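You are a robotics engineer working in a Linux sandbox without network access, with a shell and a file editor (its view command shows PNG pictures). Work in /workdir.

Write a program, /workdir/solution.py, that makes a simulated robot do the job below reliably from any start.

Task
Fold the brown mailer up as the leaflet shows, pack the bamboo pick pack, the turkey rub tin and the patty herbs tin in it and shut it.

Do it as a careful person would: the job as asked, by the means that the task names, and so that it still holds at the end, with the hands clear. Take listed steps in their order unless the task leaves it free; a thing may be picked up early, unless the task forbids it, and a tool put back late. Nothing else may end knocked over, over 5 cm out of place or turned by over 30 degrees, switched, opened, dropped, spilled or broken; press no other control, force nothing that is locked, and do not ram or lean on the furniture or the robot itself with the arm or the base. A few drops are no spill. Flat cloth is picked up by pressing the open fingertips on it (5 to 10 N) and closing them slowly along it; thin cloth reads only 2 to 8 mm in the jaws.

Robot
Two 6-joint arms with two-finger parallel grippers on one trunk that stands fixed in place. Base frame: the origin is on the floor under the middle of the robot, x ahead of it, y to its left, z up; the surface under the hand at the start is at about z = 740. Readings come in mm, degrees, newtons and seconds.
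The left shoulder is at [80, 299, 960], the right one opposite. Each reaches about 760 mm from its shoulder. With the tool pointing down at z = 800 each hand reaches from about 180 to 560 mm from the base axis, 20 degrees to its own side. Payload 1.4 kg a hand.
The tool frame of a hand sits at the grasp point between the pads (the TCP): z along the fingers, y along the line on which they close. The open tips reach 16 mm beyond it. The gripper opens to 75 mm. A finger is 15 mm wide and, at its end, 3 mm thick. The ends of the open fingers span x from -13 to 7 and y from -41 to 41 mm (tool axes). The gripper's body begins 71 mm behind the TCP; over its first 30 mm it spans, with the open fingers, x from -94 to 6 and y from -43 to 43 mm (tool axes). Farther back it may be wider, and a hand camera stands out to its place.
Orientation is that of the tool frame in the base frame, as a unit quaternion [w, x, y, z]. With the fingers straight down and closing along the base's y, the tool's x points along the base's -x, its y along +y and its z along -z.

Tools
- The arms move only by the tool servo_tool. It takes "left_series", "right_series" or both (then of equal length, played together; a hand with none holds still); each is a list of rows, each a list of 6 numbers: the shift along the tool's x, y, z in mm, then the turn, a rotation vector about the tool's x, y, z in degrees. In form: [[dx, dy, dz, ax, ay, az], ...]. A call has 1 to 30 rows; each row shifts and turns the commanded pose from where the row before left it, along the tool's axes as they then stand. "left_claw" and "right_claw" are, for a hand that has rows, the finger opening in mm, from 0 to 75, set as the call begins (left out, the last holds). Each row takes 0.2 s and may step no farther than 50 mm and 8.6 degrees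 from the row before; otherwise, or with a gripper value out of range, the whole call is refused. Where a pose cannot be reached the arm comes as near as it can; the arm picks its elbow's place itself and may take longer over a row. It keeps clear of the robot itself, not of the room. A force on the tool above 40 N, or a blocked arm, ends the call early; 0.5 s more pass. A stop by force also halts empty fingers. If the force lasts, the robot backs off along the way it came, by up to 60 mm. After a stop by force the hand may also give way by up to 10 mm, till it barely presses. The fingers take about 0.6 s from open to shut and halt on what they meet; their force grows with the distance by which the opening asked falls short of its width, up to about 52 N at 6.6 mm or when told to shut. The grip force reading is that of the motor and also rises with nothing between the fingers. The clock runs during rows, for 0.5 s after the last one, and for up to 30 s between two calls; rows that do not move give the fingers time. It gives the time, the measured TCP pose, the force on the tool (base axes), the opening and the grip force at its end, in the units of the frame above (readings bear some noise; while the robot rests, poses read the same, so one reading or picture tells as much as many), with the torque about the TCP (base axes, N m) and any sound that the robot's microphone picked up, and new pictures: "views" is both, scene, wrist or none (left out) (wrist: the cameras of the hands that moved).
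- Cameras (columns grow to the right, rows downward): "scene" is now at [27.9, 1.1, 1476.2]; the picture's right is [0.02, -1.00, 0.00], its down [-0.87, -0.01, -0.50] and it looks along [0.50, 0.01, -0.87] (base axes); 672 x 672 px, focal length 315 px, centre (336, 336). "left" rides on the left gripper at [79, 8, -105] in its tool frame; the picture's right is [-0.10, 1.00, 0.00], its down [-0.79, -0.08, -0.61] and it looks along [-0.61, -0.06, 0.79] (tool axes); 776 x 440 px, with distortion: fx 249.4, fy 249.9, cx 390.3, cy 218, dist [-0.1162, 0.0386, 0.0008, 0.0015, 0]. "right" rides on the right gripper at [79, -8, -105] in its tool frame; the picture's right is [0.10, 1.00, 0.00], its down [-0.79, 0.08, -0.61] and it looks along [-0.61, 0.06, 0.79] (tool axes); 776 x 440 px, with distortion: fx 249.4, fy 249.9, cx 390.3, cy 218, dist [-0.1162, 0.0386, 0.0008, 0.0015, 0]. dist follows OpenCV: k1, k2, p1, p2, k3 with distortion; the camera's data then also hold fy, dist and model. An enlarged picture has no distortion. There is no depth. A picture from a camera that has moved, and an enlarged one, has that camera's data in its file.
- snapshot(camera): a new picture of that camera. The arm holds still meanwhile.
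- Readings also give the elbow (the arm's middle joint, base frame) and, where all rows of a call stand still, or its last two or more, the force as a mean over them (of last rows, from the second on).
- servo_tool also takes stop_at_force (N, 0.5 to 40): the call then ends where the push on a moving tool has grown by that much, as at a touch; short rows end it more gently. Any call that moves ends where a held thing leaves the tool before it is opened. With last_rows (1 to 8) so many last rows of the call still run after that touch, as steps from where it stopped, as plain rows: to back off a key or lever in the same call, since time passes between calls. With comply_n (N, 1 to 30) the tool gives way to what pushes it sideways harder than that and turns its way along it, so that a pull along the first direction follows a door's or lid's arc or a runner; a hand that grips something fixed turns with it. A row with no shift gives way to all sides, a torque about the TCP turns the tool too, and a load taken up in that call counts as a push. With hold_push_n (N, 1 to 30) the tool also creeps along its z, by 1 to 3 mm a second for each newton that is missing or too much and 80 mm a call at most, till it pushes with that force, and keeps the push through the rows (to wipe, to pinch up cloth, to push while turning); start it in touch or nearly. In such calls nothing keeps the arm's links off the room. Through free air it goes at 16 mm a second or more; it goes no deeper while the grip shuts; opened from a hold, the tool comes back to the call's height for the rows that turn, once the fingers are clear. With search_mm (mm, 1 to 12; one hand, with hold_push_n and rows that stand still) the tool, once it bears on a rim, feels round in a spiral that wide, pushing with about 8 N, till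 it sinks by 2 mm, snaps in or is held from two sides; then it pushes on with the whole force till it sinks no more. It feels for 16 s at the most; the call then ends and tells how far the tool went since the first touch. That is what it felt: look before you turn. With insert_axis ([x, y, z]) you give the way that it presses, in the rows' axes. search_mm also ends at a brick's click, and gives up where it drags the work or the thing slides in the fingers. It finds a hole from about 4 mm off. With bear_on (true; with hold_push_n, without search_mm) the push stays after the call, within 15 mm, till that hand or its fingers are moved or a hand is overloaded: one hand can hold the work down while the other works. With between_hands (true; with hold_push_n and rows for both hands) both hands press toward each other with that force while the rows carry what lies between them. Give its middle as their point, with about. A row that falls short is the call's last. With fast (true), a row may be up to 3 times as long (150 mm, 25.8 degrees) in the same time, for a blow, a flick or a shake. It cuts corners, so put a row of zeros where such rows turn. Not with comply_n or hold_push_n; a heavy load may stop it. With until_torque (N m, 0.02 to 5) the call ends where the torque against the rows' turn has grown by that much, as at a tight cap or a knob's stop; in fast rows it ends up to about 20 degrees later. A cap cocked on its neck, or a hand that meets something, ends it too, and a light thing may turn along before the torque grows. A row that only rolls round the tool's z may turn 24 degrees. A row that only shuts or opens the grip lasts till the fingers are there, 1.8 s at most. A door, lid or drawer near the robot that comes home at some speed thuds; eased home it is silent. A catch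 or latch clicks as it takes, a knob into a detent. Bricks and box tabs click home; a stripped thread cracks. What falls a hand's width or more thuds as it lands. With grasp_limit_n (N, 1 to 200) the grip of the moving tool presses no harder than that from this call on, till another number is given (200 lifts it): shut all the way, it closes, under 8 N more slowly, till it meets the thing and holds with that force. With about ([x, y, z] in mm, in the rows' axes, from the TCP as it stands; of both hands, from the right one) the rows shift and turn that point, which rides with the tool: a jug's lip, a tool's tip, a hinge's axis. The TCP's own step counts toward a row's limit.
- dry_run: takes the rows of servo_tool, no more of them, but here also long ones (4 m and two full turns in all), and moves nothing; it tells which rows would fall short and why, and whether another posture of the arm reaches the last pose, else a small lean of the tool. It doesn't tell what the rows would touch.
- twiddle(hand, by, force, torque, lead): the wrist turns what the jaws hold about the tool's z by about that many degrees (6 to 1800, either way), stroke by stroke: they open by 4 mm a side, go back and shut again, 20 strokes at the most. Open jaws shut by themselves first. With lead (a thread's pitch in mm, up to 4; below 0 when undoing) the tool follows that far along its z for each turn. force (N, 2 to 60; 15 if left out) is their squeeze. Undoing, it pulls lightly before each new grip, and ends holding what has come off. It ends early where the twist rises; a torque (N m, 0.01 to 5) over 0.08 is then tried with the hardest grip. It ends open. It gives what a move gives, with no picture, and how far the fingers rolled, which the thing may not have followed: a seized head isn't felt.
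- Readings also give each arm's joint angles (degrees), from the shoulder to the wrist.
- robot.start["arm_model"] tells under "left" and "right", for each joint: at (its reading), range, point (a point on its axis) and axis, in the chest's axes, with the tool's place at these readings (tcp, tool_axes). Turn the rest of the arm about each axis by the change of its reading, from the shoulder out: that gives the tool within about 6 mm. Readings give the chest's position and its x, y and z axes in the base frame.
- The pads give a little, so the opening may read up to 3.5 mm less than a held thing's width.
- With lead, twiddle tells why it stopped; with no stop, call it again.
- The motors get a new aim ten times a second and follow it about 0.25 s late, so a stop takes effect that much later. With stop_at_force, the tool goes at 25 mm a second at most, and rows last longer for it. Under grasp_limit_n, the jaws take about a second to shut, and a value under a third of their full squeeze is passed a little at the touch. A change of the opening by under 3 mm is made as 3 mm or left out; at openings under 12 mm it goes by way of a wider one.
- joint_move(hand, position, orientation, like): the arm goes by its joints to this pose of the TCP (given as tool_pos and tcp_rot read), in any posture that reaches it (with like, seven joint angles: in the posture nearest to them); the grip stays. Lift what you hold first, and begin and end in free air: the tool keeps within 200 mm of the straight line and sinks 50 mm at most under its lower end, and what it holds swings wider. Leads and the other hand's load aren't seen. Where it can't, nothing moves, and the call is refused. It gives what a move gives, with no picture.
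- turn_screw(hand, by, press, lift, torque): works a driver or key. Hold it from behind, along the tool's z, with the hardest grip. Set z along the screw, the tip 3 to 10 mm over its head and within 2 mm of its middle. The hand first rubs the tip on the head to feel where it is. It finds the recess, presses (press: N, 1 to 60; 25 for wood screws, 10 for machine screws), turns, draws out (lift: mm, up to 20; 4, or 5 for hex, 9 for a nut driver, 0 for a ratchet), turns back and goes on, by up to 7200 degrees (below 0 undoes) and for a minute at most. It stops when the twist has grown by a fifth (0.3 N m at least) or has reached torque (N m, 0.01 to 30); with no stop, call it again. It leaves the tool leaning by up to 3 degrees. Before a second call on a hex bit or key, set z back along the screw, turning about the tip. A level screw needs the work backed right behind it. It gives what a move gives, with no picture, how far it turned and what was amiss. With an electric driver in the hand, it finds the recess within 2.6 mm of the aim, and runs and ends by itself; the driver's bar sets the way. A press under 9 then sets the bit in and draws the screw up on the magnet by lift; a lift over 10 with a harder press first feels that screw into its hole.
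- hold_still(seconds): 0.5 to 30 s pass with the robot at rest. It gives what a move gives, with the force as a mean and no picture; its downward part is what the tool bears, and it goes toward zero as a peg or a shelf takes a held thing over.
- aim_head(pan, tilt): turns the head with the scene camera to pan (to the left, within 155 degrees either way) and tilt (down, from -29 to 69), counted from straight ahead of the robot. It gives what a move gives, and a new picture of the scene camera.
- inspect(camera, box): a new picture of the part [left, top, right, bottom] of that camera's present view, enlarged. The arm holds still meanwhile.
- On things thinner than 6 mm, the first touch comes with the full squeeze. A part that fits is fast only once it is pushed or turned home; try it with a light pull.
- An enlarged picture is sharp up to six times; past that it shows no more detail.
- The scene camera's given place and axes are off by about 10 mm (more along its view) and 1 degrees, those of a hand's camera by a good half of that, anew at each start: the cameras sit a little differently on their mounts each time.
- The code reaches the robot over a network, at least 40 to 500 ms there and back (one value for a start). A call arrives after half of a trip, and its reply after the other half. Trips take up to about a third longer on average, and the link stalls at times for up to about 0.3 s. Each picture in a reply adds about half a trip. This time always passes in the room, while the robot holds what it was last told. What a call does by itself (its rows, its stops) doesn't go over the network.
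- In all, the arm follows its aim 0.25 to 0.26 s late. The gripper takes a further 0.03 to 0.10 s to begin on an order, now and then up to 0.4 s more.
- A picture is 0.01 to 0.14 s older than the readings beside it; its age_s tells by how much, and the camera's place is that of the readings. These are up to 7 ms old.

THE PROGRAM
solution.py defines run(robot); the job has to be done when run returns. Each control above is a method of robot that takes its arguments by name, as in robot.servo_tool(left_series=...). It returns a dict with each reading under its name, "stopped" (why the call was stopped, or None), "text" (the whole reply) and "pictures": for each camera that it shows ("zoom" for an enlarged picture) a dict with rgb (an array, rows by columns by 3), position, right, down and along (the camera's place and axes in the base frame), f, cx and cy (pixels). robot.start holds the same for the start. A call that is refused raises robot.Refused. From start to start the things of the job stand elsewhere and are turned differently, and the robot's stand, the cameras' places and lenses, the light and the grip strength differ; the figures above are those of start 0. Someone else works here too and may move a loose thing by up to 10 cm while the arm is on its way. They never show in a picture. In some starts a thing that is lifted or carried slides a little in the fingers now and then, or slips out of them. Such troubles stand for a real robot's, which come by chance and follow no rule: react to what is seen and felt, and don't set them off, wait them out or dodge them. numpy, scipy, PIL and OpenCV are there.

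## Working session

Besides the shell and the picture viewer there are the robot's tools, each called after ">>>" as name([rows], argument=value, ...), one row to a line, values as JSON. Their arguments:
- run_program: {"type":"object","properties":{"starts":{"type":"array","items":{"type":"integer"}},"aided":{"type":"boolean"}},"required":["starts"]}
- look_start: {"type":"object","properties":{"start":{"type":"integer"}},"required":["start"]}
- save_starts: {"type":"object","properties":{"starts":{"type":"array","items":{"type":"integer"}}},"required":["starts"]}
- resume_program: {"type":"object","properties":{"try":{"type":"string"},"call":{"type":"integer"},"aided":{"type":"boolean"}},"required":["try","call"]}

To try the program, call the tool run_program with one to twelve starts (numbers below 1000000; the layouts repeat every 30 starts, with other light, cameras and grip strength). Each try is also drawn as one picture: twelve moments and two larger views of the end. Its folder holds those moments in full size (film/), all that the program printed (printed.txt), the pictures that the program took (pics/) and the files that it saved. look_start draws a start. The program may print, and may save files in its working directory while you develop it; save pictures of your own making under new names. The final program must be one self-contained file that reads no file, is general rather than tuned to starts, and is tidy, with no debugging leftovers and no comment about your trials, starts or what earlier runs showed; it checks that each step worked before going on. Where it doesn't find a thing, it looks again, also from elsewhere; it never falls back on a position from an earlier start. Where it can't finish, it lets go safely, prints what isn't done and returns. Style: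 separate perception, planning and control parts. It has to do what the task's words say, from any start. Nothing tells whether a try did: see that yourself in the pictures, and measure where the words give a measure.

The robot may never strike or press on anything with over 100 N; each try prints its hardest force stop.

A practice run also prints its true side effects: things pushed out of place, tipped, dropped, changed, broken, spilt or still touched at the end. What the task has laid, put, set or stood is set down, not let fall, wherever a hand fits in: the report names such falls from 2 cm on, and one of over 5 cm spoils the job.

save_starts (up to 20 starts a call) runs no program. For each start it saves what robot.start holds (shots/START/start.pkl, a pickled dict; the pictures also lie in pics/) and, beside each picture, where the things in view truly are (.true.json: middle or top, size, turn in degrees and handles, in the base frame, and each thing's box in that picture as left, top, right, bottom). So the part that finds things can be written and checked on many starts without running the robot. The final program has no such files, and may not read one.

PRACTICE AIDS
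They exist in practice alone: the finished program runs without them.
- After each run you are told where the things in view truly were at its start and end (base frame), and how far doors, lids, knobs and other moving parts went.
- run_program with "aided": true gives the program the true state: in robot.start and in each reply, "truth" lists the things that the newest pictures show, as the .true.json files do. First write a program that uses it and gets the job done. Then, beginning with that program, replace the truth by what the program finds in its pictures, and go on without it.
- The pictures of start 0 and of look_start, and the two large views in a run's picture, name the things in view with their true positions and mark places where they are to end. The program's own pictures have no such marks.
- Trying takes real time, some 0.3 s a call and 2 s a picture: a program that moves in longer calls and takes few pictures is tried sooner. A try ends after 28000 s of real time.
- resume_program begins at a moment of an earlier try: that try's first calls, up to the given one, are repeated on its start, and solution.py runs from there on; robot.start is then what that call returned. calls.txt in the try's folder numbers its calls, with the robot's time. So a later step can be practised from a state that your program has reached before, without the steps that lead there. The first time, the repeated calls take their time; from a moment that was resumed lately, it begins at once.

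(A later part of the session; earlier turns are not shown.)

```bash
cd /workdir && wc -l src/*.py && cat src/44_folds.py
```

```text
    21 src/00_head.py
   117 src/10_geometry.py
   122 src/20_mailer.py
    27 src/21_items.py
   139 src/22_arm.py
   112 src/30_camera.py
   185 src/32_blank.py
    63 src/34_table.py
   256 src/36_track.py
   108 src/40_plan.py
   172 src/42_table_plan.py
   244 src/44_folds.py
   221 src/50_control.py
   180 src/60_job.py
    75 src/62_prepare.py
   286 src/64_fold.py
   126 src/66_pack.py
   174 src/68_shut.py
    51 src/70_run.py
  2679 total
# ======================================================================================
# Planning: the folds
# ======================================================================================

class Pry:
    """Lifting a flap that lies flat, by the friction of one open finger on its cut edge."""

    OPENING = 30.0

    def __init__(self, mailer, hand, crease, panel, edge, back):
        self.mailer, self.crease, self.panel = mailer, crease, panel
        self.side = side_of(hand)
        self.edge = np.array([self.side * edge[0], edge[1], 1.0])
        self.radius = edge[0] - abs(PANELS[crease].pivot[0])
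        self.rotation = attitude(mailer, hand, 14, back, 90)
        self.corner = np.array([6.0 if back > 3 else 0.0, -self.side * self.OPENING / 2, TIP[2] + 1])

    def aim(self, angle, offset, press=0.0, lift=0.0):
        """The finger at an offset (inward, backward, up) from the edge, pressing on it and lifting it."""
        state = self.mailer.folded({self.crease: angle})
        place = state.point(self.panel, *(self.edge + np.array(offset) * [-self.side, 1, 1]))
        return Aim(tool_at(place, self.rotation, self.corner),
                   state.direction(self.panel, -self.side * press, 0, lift), self.corner)

    def offset_of(self, tool, angle=0.0):
        frame = self.mailer.folded({self.crease: angle}).frame(self.panel)
        return (carry(inverse(frame) @ tool, self.corner) - self.edge) * [-self.side, 1, 1]


BACK_WALL_ROLL = [(15, 42, 12), (30, 40, 2), (45, 35, -10), (60, 28, -20), (75, 20, -28), (90, 10, -33), (102, 3, -36)]


def wing_grip(mailer, back, wing, heading, push=0.0, weight=0.0, depth=30, lid=None):
    """The left hand on the left wing, with the back wall at an angle."""
    state = mailer.folded({"back": back, "lid": np.clip(back / 4, 0, 5) if lid is None else lid, "wing-": wing})
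    return grip(state, "wing-", (depth - 141.8, 182), heading, -1, state.direction("lid", 0, 0, push) + weight * DOWN)


def floor_press(mailer, force=0.0, pull=(0, 0, 0)):
    """The right hand's shut fingers on the floor, clear of the lid as it comes over."""
    return touch(mailer.point("floor", 60, -25, CARD), attitude(mailer, "right", 30, 25, 2), DOWN, force * (DOWN + pull))


def lid_rest(mailer):
    """The right hand's shut fingers on the lid of the flat blank."""
    return touch(mailer.point("lid", 40, 150, CARD), attitude(mailer, "right", 15, 25, 45), DOWN)


class WingHold:
    """The left hand's grip on the left wing as it was seen, and the aims that put the mailer into other states."""

    def __init__(self, mailer, tool):
        self.seat = inverse(mailer.frame("wing-")) @ tool

    def aim(self, mailer, back, lid, wing, weight=0.0, push=0.0):
        state = mailer.folded({"back": back, "lid": lid, "wing-": wing})
        return Aim(state.frame("wing-") @ self.seat, state.direction("lid", 0, 0, push) + weight * DOWN)


def back_press(mailer, back, force=0.0, gap=0.0):
    """The right hand's shut fingers on the outside of the back wall, which already leans over the floor."""
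    state = mailer.folded({"back": back})
    normal = state.direction("back", 0, 0, 1)
    return touch(state.point("back", 62, 110, -gap), attitude(mailer, "right", 14, -2, 30), normal,
                 force * unit(normal + 2 * DOWN))


def wall_grip(mailer, hand, weight=0.0):
    """A hand on its own half of the front wall, leaning out of the other hand's way.  It bears on the crease."""
    side = side_of(hand)
    tool = grip(mailer, "front", (side * 54, -93), 90 + side * 30, -side).tool
    return Aim(tool, weight * DOWN, carry(inverse(tool), mailer.point("floor", side * 45, -HALF_DEPTH, 0)))


def heeling(mailer, hand, tilt, weight):
    """The hand on the front wall heels the mailer over and so folds the far side's crease against the table."""
    side = side_of(other(hand))
    state = mailer.heeled(side, tilt)
    tool = wall_grip(state, hand).tool
    return Aim(tool, weight * DOWN, carry(inverse(tool), state.point("outer" + SIDES[side], side * 155, 0, 0)))


class Sweep:
    """Folding a panel with the shut fingers on its outer face.

    `leanings` holds the hand's attitude for a few angles of the crease, `torques` what the crease takes (N mm).
    """

    def __init__(self, mailer, hand, crease, spot, leanings, torques, weight=0.0):
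        self.mailer, self.hand, self.crease, self.weight = mailer, hand, crease, weight
        self.spot = np.array([side_of(hand) * spot[0], spot[1]])
        self.leanings, self.torques = leanings, torques
        self.start = mailer.angles[crease]
        panel = PANELS[crease]
        self.radius = np.linalg.norm(np.cross(panel.axis, [*self.spot, CARD / 2] - panel.pivot))

    def aim(self, angle, force=0.0, gap=0.0):
        state = self.mailer.folded({self.crease: angle})
        normal = state.direction(self.crease, 0, 0, 1)
        rotation = attitude(self.mailer, self.hand, *between(self.leanings, angle))
        return touch(state.point(self.crease, *self.spot, -gap), rotation, normal,
                     force * normal + min(force, self.weight) * DOWN)

    def force(self, angle):
        """A crease that has been folded before gives easily up to the angle of that fold."""
        share = np.clip((angle - self.start) / (11 + 0.8 * max(self.start, 0)), 0, 1)
        return share * between(self.torques, angle)[0] / self.radius

    def lag(self, angle, tool):
        """By how many degrees the fingers are short of an angle."""
        aim, normal = self.aim(angle), self.mailer.folded({self.crease: angle}).direction(self.crease, 0, 0, 1)
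        return np.degrees((carry(aim.tool, aim.point) - carry(tool, aim.point)) @ normal / self.radius)


def ear_sweep(mailer, hand, wall):
    if wall == "front":
        spot, leanings = (139, -79), [(-15, 15, 36, 0), (45, 33, 25, 45), (100, 40, 12, 80), (170, 28, 0, 90)]
    else:
        spot, leanings = (139, 74), [(15, 54, -8, 100), (40, 54, 0, 100), (60, 54, 16, 95), (80, 46, 24, 60),
                                     (100, 38, 22, 20), (120, 32, 16, -10), (160, 28, 22, -10)]
    return Sweep(mailer, hand, f"{wall}_ear{SIDES[side_of(hand)]}", spot, leanings, [(0, 90)], 1.0 * (wall == "back"))


def ear_grip(mailer, hand, force=0.0):
    """The fingers on both faces of a back ear, by which the back wall is pulled upright."""
    side = side_of(hand)
    ear = "back_ear" + SIDES[side]
    tool = grip(mailer, ear, (side * 127, 92), -90 - side * 38, side).tool
    return Aim(tool, force * unit(mailer.direction("back", 0, -1, 1)))


class Roll:
    """Raising a side wall, rolling its inner wall over the ears, and pinching the two together."""

    OPENING = 75.0
    REACH = 22.0

    def __init__(self, mailer, hand):
        self.mailer, self.hand, self.side = mailer, hand, side_of(hand)
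        self.outer, self.rim, self.inner = (kind + SIDES[self.side] for kind in ("outer", "rim", "inner"))
        self.far_finger = np.array([0.0, self.side * (self.OPENING / 2 + 1.5), TIP[2]])

    def state(self, raised, rolled=0.0):
        rim = min(0.7 * rolled, 90)
        return self.mailer.folded({self.outer: raised, self.rim: rim, self.inner: rolled - rim})

    def raising(self, angle, force=0.0, gap=0.0):
        """The shut fingers under the end of the inner wall."""
        state, slope = self.state(angle), max(angle, 62.0)
        along = self.mailer.direction("floor", self.side * cos(slope), 0, sin(slope))
        normal = self.mailer.direction("floor", -self.side * sin(slope), 0, cos(slope))
        place = state.point(self.inner, self.side * 230.2, 0, 0) - self.REACH * along - gap * normal
        push = state.direction(self.inner, -self.side * np.tan(np.radians(max(slope - angle - 20, 0))), 0, 1)
        return touch(place, attitude(self.mailer, self.hand, *between([(45, 40, 10), (90, 25, 22)], angle), 90), normal,
                     force * push)

    def rolling(self, angle):
        """The far one of the open fingers on the inner wall.  It drags toward the wall's end, so that the rim folds."""
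        state, lever = self.state(90, angle), between([(45, 26), (130, 42)], angle)[0]
        rotation = attitude(self.mailer, self.hand, *between([(45, 10), (90, 0)], angle), 28, 90)
        return Aim(tool_at(state.point(self.inner, self.side * (168 + lever), 0, -1), rotation, self.far_finger),
                   125 / lever * state.direction(self.inner, self.side * 0.6, 0, 1), self.far_finger)

    def straddling(self, height, force=0.0):
        """The fingers on both sides of the double wall."""
        place = self.mailer.point("floor", self.side * 95, 0, height)
        return Aim(tool_at(place, attitude(self.mailer, self.hand, 0, 28, 90)), force * DOWN)


class LidHand:
    """A hand that lies level at a side edge of the lid, with one finger before the lid and one behind."""

    ALONG = 172.0
    LEVER = 38.0
    LOOSE = 14.0

    def __init__(self, hand):
        self.side = side_of(hand)
        self.wing = "wing" + SIDES[self.side]

    def on_lid(self, mailer, weight=0.0):
        """The fingers on both faces of the lid, over its flat wing.  They bear on its hinge."""
        tool = grip(mailer, "lid", (self.side * 64, self.ALONG), 90 + 110 * self.side, self.side).tool
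        return Aim(tool, weight * DOWN, carry(inverse(tool), mailer.point("lid", self.side * 45, HINGE, CARD / 2)))

    def on_tuck(self, mailer, weight=0.0, torque=0.0):
        """The fingers on both faces of the tuck flap.  They bear on its crease, and may fold it with a torque (N mm)."""
        tool = grip(mailer, "tuck", (self.side * 66, 260), 90 + 109 * self.side, -self.side).tool
        return Aim(tool, weight * DOWN,
                   carry(inverse(tool), mailer.point("lid", self.side * 30, HINGE + LID, CARD / 2)),
                   mailer.direction("lid", torque, 0, 0))

    def on_edge(self, mailer, inward=0.0):
        """The fingers loosely round the lid and its wing; a wing that is pinched flat would keep too sharp a fold."""
        return Aim(shifted(self.on_lid(mailer).tool, mailer.direction("lid", 0, 0, (self.LOOSE - CARD) / 2)),
                   mailer.direction("lid", -self.side * inward, 0, 0))

    def folding(self, mailer, angle, force=0.0, gap=0.0):
        """The front one of the wide open fingers on the outside of the wing."""
        state, finger = mailer.folded({self.wing: angle}), [0, self.side * (39 + 1.5 * cos(angle)), TIP[2]]
        place = state.point(self.wing, self.side * (WING_X + self.LEVER), self.ALONG, -gap)
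        return Aim(tool_at(place, self.on_lid(state).tool[:3, :3], finger), state.direction(self.wing, 0, 0, force), finger)


class Fork:
    """The right hand's open fingers astride the crease between lid and tuck flap.  Their opening sets its fold."""

    REACH = 42.0
    SKEW = 6.0
    EDGE = np.array([6.0, 0.0, TIP[2]])

    def __init__(self, mailer):
        self.mailer = mailer
        self.front = mailer.point("tuck", 28 - self.SKEW, HINGE + LID + self.REACH, 0)
        self.rear = mailer.point("lid", 28 + self.SKEW, HINGE + LID - self.REACH, 0)
        self.middle = (self.front + self.rear) / 2
        self.opening = min(np.linalg.norm(self.rear - self.front), WIDE_OPEN)

    def aim(self, force=0.0, gap=0.0, forward=0.0):
        across, crease = unit(self.front - self.rear), self.mailer.direction("lid", 1, 0, 0)
        into, lean = unit(np.cross(crease, across)), between([(0, 66), (66, 52)], self.mailer.angles["lid"])[0]
        along = cos(lean) * into - sin(lean) * np.cross(across, into)
        return Aim(tool_at(self.middle - gap * into, np.c_[np.cross(across, along), across, along], self.EDGE),
                   self.mailer.direction("floor", 0, -forward, -force), self.EDGE)

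    def shutting(self):
        """Turns the lid.  The push goes as steeply down as it can, so that the mailer doesn't slide."""
        _, back, up = carry(inverse(self.mailer.place), self.middle) - [0, HALF_DEPTH, WALL]
        torque = between([(-10, 120), (15, 235)], self.mailer.angles["lid"])[0]
        force = torque / max(-back, torque / 6)
        return self.aim(force, forward=(torque + force * back) / up)


def jog(mailer, y, height=35):
    """The left hand's shut fingers behind the mailer."""
    return tool_at(mailer.point("floor", 0, y, height), attitude(mailer, "left", 45, -8, 0))


def lid_press(mailer, force=0.0, gap=0.0):
    """The left hand's shut fingers on top of the lid, near its front edge."""
    normal = mailer.direction("lid", 0, 0, 1)
    return touch(mailer.point("lid", -30, 214, -gap), attitude(mailer, "left", 25, 8, 20), normal, force * normal)
```

```bash
cd /workdir && cat src/50_control.py src/68_shut.py && cat solution.py
```

```text
# ======================================================================================
# Control
# ======================================================================================

GENTLY = 25.0


class Rig:
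    """The robot: moves the hands to true poses and takes pictures."""

    def __init__(self, robot):
        self.robot = robot
        self.reply = start = robot.start
        self.arms, self.sent, self.goal, self.joints, self.trim, self.leads = {}, {}, {}, {}, {}, {}
        for hand in HANDS:
            seat = inverse(read_pose(start, hand)) @ camera_pose(start["pictures"][hand])
            self.arms[hand] = ArmModel(start["arm_model"][hand], np.array(start["chest position"]), seat)
            self.sent[hand] = read_pose(start, hand)
            self._start_from_reading(hand)
        self.calibration = Calibration(self.arms)
        self.overview = None
        self.boldness = 1.0

    # -- readings --

    def read_joints(self, hand):
        arm, rounded = self.arms[hand], read_joints(self.reply, hand)
        exact = arm.solve(read_pose(self.reply, hand), rounded, arm.as_read)
        return rounded if exact is None else exact

    def tool(self, hand):
        return self.arms[hand].truly(self.read_joints(hand))

    def point(self, hand, point=TIP):
        return carry(self.tool(hand), point)

    def opening(self, hand):
        return self.reply[hand + "_grip_width"]

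    def push(self, hand, point=TIP):
        """The force with which a point of the tool pushes, from how far the soft joints trail their aims."""
        joints = self.read_joints(hand)
        per_newton = np.stack([self.arms[hand].yield_to(joints, axis, point) for axis in np.eye(3)], 1)
        return np.linalg.lstsq(per_newton, self.leads[hand][0] - joints, rcond=None)[0]

    def strongest(self, hand, direction, point, lag):
        """The force in a direction at which the hand trails its aim by a lag (mm); less once an arm has counted as blocked."""
        arm, joints = self.arms[hand], self.joints[hand]
        step = difference(arm.as_read(joints + arm.yield_to(joints, 10 * direction, point)), arm.as_read(joints))
        return 10 * self.boldness * lag / np.linalg.norm(step[:3])

    def view(self, camera, box=None):
        if box is None:
            picture = self.robot.snapshot(camera=camera)["pictures"][camera]
        else:
            picture = self.robot.inspect(camera=camera, box=[int(value) for value in box])["pictures"]["zoom"]
        view = View(picture, camera, None if camera == "scene" else self.read_joints(camera))
        view.camera = self.calibration.camera(view)
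        return view

    def close_view(self, place, radius):
        """An enlarged picture of the scene camera, of what lies within a radius of a place."""
        middle = self.overview.pixels(np.asarray(place, float))
        half = radius * self.overview.focal[0] / carry(inverse(self.overview.camera), place)[2]
        middle = np.clip(middle, half, self.overview.size - half)
        return self.view("scene", [*(middle - half), *(middle + half)])

    def sight(self, view):
        """Prepares a picture for the tracker; the arms hide part of it."""
        obstacles = []
        for hand in HANDS:
            parts = self.arms[hand].body(self.read_joints(hand), self.opening(hand))
            obstacles += parts[:3] if hand == view.name else parts
        return Sight(view, np.median(self.calibration.card_brownness[view.name]), obstacles)

    def look_over(self):
        self.overview = self.view("scene")
        return self.overview

    def clicks(self):
        return str(self.reply.get("heard")).count("click")

    # -- moves --

    def _start_from_reading(self, hand):
        self.joints[hand] = self.read_joints(hand)
        self.goal[hand] = Aim(self.tool(hand))
        self.trim[hand] = np.zeros(6)
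        self.leads[hand] = self.joints[hand], np.zeros(6)

    def _command_reading(self, hand):
        """Makes the pose in which a hand stands its command; a call that is cut short leaves the command elsewhere."""
        reading, self.sent[hand] = self.reply, read_pose(self.reply, hand)
        with suppress(self.robot.Refused):
            self.reply = self.robot.joint_move(hand=hand, position=reading[hand + "_tool_pos"],
                                               orientation=reading[hand + "_tcp_rot"], like=reading[hand + "_joint angles"])

    def models_changed(self):
        for hand in HANDS:
            goal = self.goal[hand]
            self.goal[hand] = Aim(self.arms[hand].truly(self.joints[hand]), goal.force, goal.point)

    def _with_lead(self, hand, joints):
        """The pose to send for a joint aim: each joint is led a little, to get over its friction."""
        last, lead = self.leads[hand]
        lead = np.clip(lead + 0.5 * (joints - last), -FRICTION_LEAD, FRICTION_LEAD)
        self.leads[hand] = joints, lead
        return self.arms[hand].as_read(joints + lead)

    def _rows(self, aims):
        """Rows that take each hand through its list of joint aims, and the aim that each row leads to."""
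        rows, sources = {hand: [] for hand in aims}, []
        for index in range(max(len(series) for series in aims.values())):
            starts = dict(self.sent)
            ends = {hand: self._with_lead(hand, series[min(index, len(series) - 1)]) for hand, series in aims.items()}
            steps = np.array([difference(ends[hand], starts[hand]) for hand in aims])
            count = int(max(np.linalg.norm(steps[:, :3], axis=1).max() / 49,
                            np.linalg.norm(steps[:, 3:], axis=1).max() / 8.5)) + 1
            sources += [index] * count
            for hand in aims:
                for share in np.arange(1, count + 1) / count:
                    target = blend(starts[hand], ends[hand], share)
                    step = inverse(self.sent[hand]) @ target
                    rows[hand].append([float(value) for value in (*step[:3, 3], *turn_vector(step))])
                    self.sent[hand] = target
        return rows, sources

    def _play(self, aims, claws=None, jolted=False, **options):
        """Sends the hands through their joint aims.  After a first jolt, as at a touch of the table, they go on slowly."""
        rows, sources = self._rows(aims)
        options.update({hand + "_claw": float(claw) for hand, claw in (claws or {}).items()})
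        for first in range(0, max(map(len, rows.values())), 30):
            self.reply = self.robot.servo_tool(**options, **{hand + "_series": rows[hand][first:first + 30] for hand in rows})
            cut_short = self.reply["stopped"] or next((key for key in self.reply if "out of reach" in key), None)
            if not cut_short:
                continue
            jolt = re.search(r"row (\d+).* passed its limit", cut_short)
            if jolted or not jolt:
                self.boldness *= 0.9 if "blocked" in cut_short else 1
                for hand in HANDS:
                    self._command_reading(hand)
                    self._start_from_reading(hand)
                raise Trouble(f"a move was cut short ({cut_short})")
            rest = {}
            for hand, series in aims.items():
                self._command_reading(hand)
                stops = [self.read_joints(hand)] + series[min(sources[first + int(jolt[1]) - 1], len(series) - 1):]
                rest[hand] = [a + share * (b - a) for a, b in zip(stops, stops[1:]) for share in (1 / 3, 2 / 3, 1)]
            return self._play(rest, jolted=True, **options)

    def _solve(self, hand, tool, near):
        joints = self.arms[hand].solve(tool, near)
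        if joints is None or self.arms[hand].margin(joints) < 0:
            raise Trouble(f"the {hand} hand can't reach {np.round(tool[:3, 3])}")
        return joints

    def _joint_aim(self, hand, joints, aim):
        return joints + self.arms[hand].yield_to(joints, aim.force, aim.point, aim.torque) + self.trim[hand]

    def _row_count(self, hand, a, b, speed):
        step = difference(b.tool, a.tool)
        travel = np.linalg.norm(carry(b.tool, b.point) - carry(a.tool, b.point)) + 3 * np.linalg.norm(b.force - a.force)
        return int(np.ceil(max(travel / (0.2 * speed), np.linalg.norm(step[:3]) / 40, np.linalg.norm(step[3:]) / 7, 1)))

    def follow(self, paths, speed=120, claws=None, wait=0, **options):
        """Moves hands along straight lines through their aims; several hands pass theirs at the same time."""
        paths = {hand: [aim if isinstance(aim, Aim) else Aim(aim) for aim in path] for hand, path in paths.items()}
        series = {hand: [] for hand in paths}
        last = {hand: self.goal[hand] for hand in paths}
        joints = {hand: self.joints[hand] for hand in paths}
        for index in range(max(len(path) for path in paths.values())):
            ends = {hand: path[min(index, len(path) - 1)] for hand, path in paths.items()}
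            count = max(self._row_count(hand, last[hand], ends[hand], speed) for hand in paths)
            for hand, end in ends.items():
                centre = pose(end.point)
                torque = last[hand].torque + np.cross(last[hand].place() - carry(last[hand].tool, end.point), last[hand].force)
                for share in np.arange(1, count + 1) / count:
                    tool = blend(last[hand].tool @ centre, end.tool @ centre, share) @ inverse(centre)
                    joints[hand] = self._solve(hand, tool, joints[hand])
                    force = last[hand].force + share * (end.force - last[hand].force)
                    aim = Aim(tool, force, end.point, torque + share * (end.torque - torque))
                    series[hand].append(self._joint_aim(hand, joints[hand], aim))
            last = ends
        self.goal.update(last)
        self.joints.update(joints)
        self._play({hand: rows + rows[-1:] * wait for hand, rows in series.items()}, claws, **options)

    def line(self, hand, *aims, claw=None, **options):
        self.follow({hand: aims}, claws=None if claw is None else {hand: claw}, **options)

    def glide(self, hand, goal):
        """Moves a hand along a straight line, and turns it the way round that its wrist allows."""
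        start, end, origin = self.joints[hand], self._solve(hand, goal, READY_JOINTS), self.goal[hand].tool
        self.line(hand, *[pose(blend(origin, goal, share)[:3, 3], self.arms[hand].truly(start + share * (end - start))[:3, :3])
                          for share in (0.25, 0.5, 0.75, 1)])

    def swing(self, goals, claws=None):
        """Moves hands through free air by their joints."""
        series, ends = {}, {hand: self._solve(hand, goal, READY_JOINTS) for hand, goal in goals.items()}
        for hand, goal in goals.items():
            arm, start, end = self.arms[hand], self.joints[hand], ends[hand]
            probes = [arm.as_read(start + share * (end - start)) for share in np.linspace(0, 1, 11)]
            steps = np.array([difference(b, a) for a, b in zip(probes, probes[1:])])
            count = int(np.ceil(10 * max(np.linalg.norm(steps[:, :3], axis=1).max() / 40,
                                         np.linalg.norm(steps[:, 3:], axis=1).max() / 7.5, 0.1)))
            series[hand] = [start + share * (end - start) for share in np.arange(1, count + 1) / count]
            self.goal[hand], self.joints[hand], self.trim[hand] = Aim(goal), end, np.zeros(6)
        self._play(series, claws)

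    def settle(self, *hands, within=1.0, tries=3):
        """Trims away what friction has left between free hands and their goals."""
        for _ in range(tries):
            off = [hand for hand in hands
                   if np.linalg.norm(carry(self.tool(hand), TIP) - carry(self.goal[hand].tool, TIP)) > within]
            if not off:
                return
            for hand in off:
                self.trim[hand] += np.clip(0.7 * (self.joints[hand] - self.read_joints(hand)), -1.5, 1.5)
            self.follow({hand: [self.goal[hand]] for hand in off})


# ======================================================================================
# Steps: the lid
# ======================================================================================

def grip_from_side(job, hand, panel, plan):
    """Grips the lid or its tuck flap from the side."""
    rig = job.rig

    def open_grip():
        mailer = job.mailer
        return pose(plan(mailer).tool[:3, 3], plan(mailer.folded({"lid": max(mailer.angles["lid"], -6)})).tool[:3, :3])

    job.stand_by(hand)
    rig.swing({hand: backed_off(open_grip(), 90 if panel == "lid" else 55)}, claws={hand: 50 if panel == "lid" else 36})
    rig.settle(hand, within=2)
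    job.look()
    job.work(hand, open_grip(), speed=90)
    job.pinch(hand, plan(job.mailer), panel)


def stand_lid_up(job):
    """The right hand takes the lid and turns it upright."""
    fingers = LidHand("right")
    grip_from_side(job, "right", "lid", fingers.on_lid)
    states = job.mailer.way_to(job.layout.packing, {"lid": 8})
    job.rig.line("right", *[fingers.on_lid(state, 2) for state in states], fingers.on_lid(states[-1], 5), speed=60)
    job.mailer, job.holder = states[-1], "right"
    job.look()


def fold_wing(job, hand):
    """Rolls a wing toward the lid with one finger, and closes the fingers loosely on both.

    The wing slides along the finger as they close, which may end that call as a slip; the look decides.
    """
    rig, fingers, mailer = job.rig, LidHand(hand), job.mailer
    start = mailer.angles[fingers.wing]
    if start > 80:
        return
    ready = fingers.folding(mailer, start, gap=22)
    rig.swing({hand: backed_off(ready.tool, 40)}, claws={hand: WIDE_OPEN})
    job.work(hand, ready, fingers.folding(mailer, start, gap=6), speed=90)
    job.work(hand, *[fingers.folding(mailer, angle, 3.3 * min((angle - start) / 15, 1))
                     for angle in np.linspace(start, 130, 11)[1:]], speed=80)
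    job.work(hand, fingers.on_edge(mailer, inward=2), claw=45, speed=40, wait=1)
    job.grips[hand] = "lid and wing"
    with suppress(Trouble):
        job.work(hand, fingers.on_edge(mailer, inward=2), claw=fingers.LOOSE, wait=3)
    job.let_go(hand, opening=12)
    job.expect({fingers.wing: 90})
    job.stand_by(hand)
    job.look()
    if job.mailer.angles[fingers.wing] < 68:
        raise Trouble(f"the {hand} wing doesn't stay folded")


def roll_tuck(job):
    """The left hand rolls the tuck flap square to the lid and becomes the holder.  The mailer turns to suit its wrist."""
    left, right = LidHand("left"), LidHand("right")
    grip_from_side(job, "left", "tuck", left.on_tuck)
    states = job.mailer.way_to(job.layout.tucking, {"lid": -1, "tuck": 91}, 7)
    rolling = [left.on_tuck(state, 0, 270) for state in states] + [left.on_tuck(states[-1], 5, 100)]
    if job.grips["right"] == "lid":
        bearing = [right.on_lid(state, 1).against(aim) for state, aim in zip(states, rolling)] + [right.on_lid(states[-1])]
        job.rig.follow({"left": rolling, "right": bearing}, speed=50)
    else:
        job.work("left", *rolling, speed=50)
    job.mailer, job.holder = states[-1], "left"
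    job.let_go("right")
    job.stand_by("right")
    job.look()
    if job.mailer.angles["tuck"] < 72:
        raise Trouble("the tuck flap is not folded")


def fork_tuck(job):
    """The right hand takes over, with its fingers astride the lid and the tuck flap."""
    rig = job.rig
    ready = shifted(Fork(job.mailer).aim(gap=10).tool, job.mailer.direction("floor", 85, 0, 0))
    rig.swing({"right": ready}, claws={"right": WIDE_OPEN})
    rig.settle("right", within=2)
    job.look()
    fork = Fork(job.mailer)
    rig.line("right", fork.aim(gap=10), fork.aim(gap=6), speed=70)
    rig.settle("right", within=1.5)
    job.grips["right"] = "lid and tuck"
    job.work("right", fork.aim(), fork.aim(3.5), claw=fork.opening, speed=40)
    job.holder = "right"
    job.let_go("left", opening=8, distance=45)
    job.stand_by("left")


def lower_lid(job, lid, tuck):
    mailer = job.mailer
    states = [mailer.folded({"lid": angle, "tuck": tuck}) for angle in np.linspace(mailer.angles["lid"], lid, 4)[1:]]
    job.rig.line("right", *[Fork(state).shutting() for state in states], claw=Fork(states[-1]).opening, speed=50)
    job.mailer = states[-1]


def tuck_in(job):
    """The right hand folds the tuck flap under the lid, and lowers it behind the front wall."""
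    for lid, tuck in ((7, 92), (11, 99), (15, 106), (20, 113), (25, 120), (30, 126), (35, 132)):
        lower_lid(job, lid, tuck)
    job.look()
    if job.mailer.angles["tuck"] < 108:
        raise Trouble("the tuck flap would not clear the front wall")
    lower_lid(job, 67, 132)
    job.look()
    job.expect({"lid": 67, "tuck": 132})


def hand_lid_over(job):
    """The left hand comes on top of the lid, and the right one lets go of it."""
    rig = job.rig
    rig.swing({"left": lid_press(job.mailer, gap=45).tool}, claws={"left": 0})
    rig.follow({"left": [lid_press(job.mailer, gap=8), lid_press(job.mailer), lid_press(job.mailer, 2)],
                "right": [rig.goal["right"], rig.goal["right"], Fork(job.mailer).aim(1)]}, speed=60)
    job.holder = None
    job.let_go("right", opening=4)
    job.stand_by("right")


def fold_lid_down(job):
    """A folded wing is in the way of a grip on the lid; the right hand then holds the front wall instead."""
    if job.mailer.angles["wing+"] < 30:
        set_box_free(job)
        stand_lid_up(job)
        fold_wing(job, "left")
    else:
        hold_front_wall(job, "right")
        carry_to(job, job.layout.tucking, 90)
    roll_tuck(job)
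    fold_wing(job, "right")
    fork_tuck(job)
    tuck_in(job)
    hand_lid_over(job)


def jog_mailer(job):
    """Gives the mailer a few short pushes from behind, so that a tin which has crept under the tuck flap slides back."""
    rig, mailer = job.rig, job.mailer
    rig.swing({"left": jog(mailer, 85, 125)}, claws={"left": 0})
    rig.line("left", jog(mailer, 85))
    rig.line("left", *[jog(mailer, y) for y in (48, 75, 36, 63, 24, 51)], speed=200)
    rig.line("left", jog(mailer, 51, 125))
    job.mailer = mailer.moved(mailer.place @ pose([0, -38, 0]))
    job.stand_by("left")
    job.look()


def press_lid_home(job):
    rig = job.rig
    presses = [lid_press(job.mailer.folded({"lid": angle}), force) for angle, force in ((75, 4), (83, 5), (90, 7), (90, 12))]
    rig.line("left", *presses, speed=50, wait=3)
    job.expect({"lid": 90, "tuck": 90})
    rig.line("left", lid_press(job.mailer), lid_press(job.mailer, gap=50), speed=80)
    job.stand_by("left")
    job.look()


def shut(job):
    """The head camera looks along the way of the lid, so the cameras of the hands tell whether it is down."""
    rig = job.rig
    if job.mailer.angles["lid"] < 60:
        fold_lid_down(job)
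    else:
        jog_mailer(job)
        rig.swing({"left": lid_press(job.mailer.folded({"lid": 70}), gap=30).tool})
    press_lid_home(job)
    if not looks_shut([rig.sight(rig.view(hand)) for hand in HANDS], job.mailer):
        raise Trouble("the lid is not shut")
    job.park(*HANDS)


import sys; sys.path.insert(0,'/workdir/dev')
from harness import *
stand0=core.stand_lid_up
def stand(job):
    stand0(job); R=LidHand('right'); at=job.layout.at
    for y in (-15,15,-15,15,-15,15,-15,15,-15,5):
        states=job.mailer.way_to(at(y=y,yaw=-2),{}); d=(states[-1].place-job.mailer.place)[:3,3]; f=d/np.linalg.norm(d)
        aims=[R.on_lid(s,3) for s in [job.mailer]+states]
        job.rig.line('right',aims[0],*[Aim(a.tool,a.force+f,a.point) for a in aims[1:]],aims[-1],speed=60); job.mailer=states[-1]
    job.look()
core.stand_lid_up=stand
@quiet
def run(robot):
    go(load(robot,67,43,12),12,tries=3)
```

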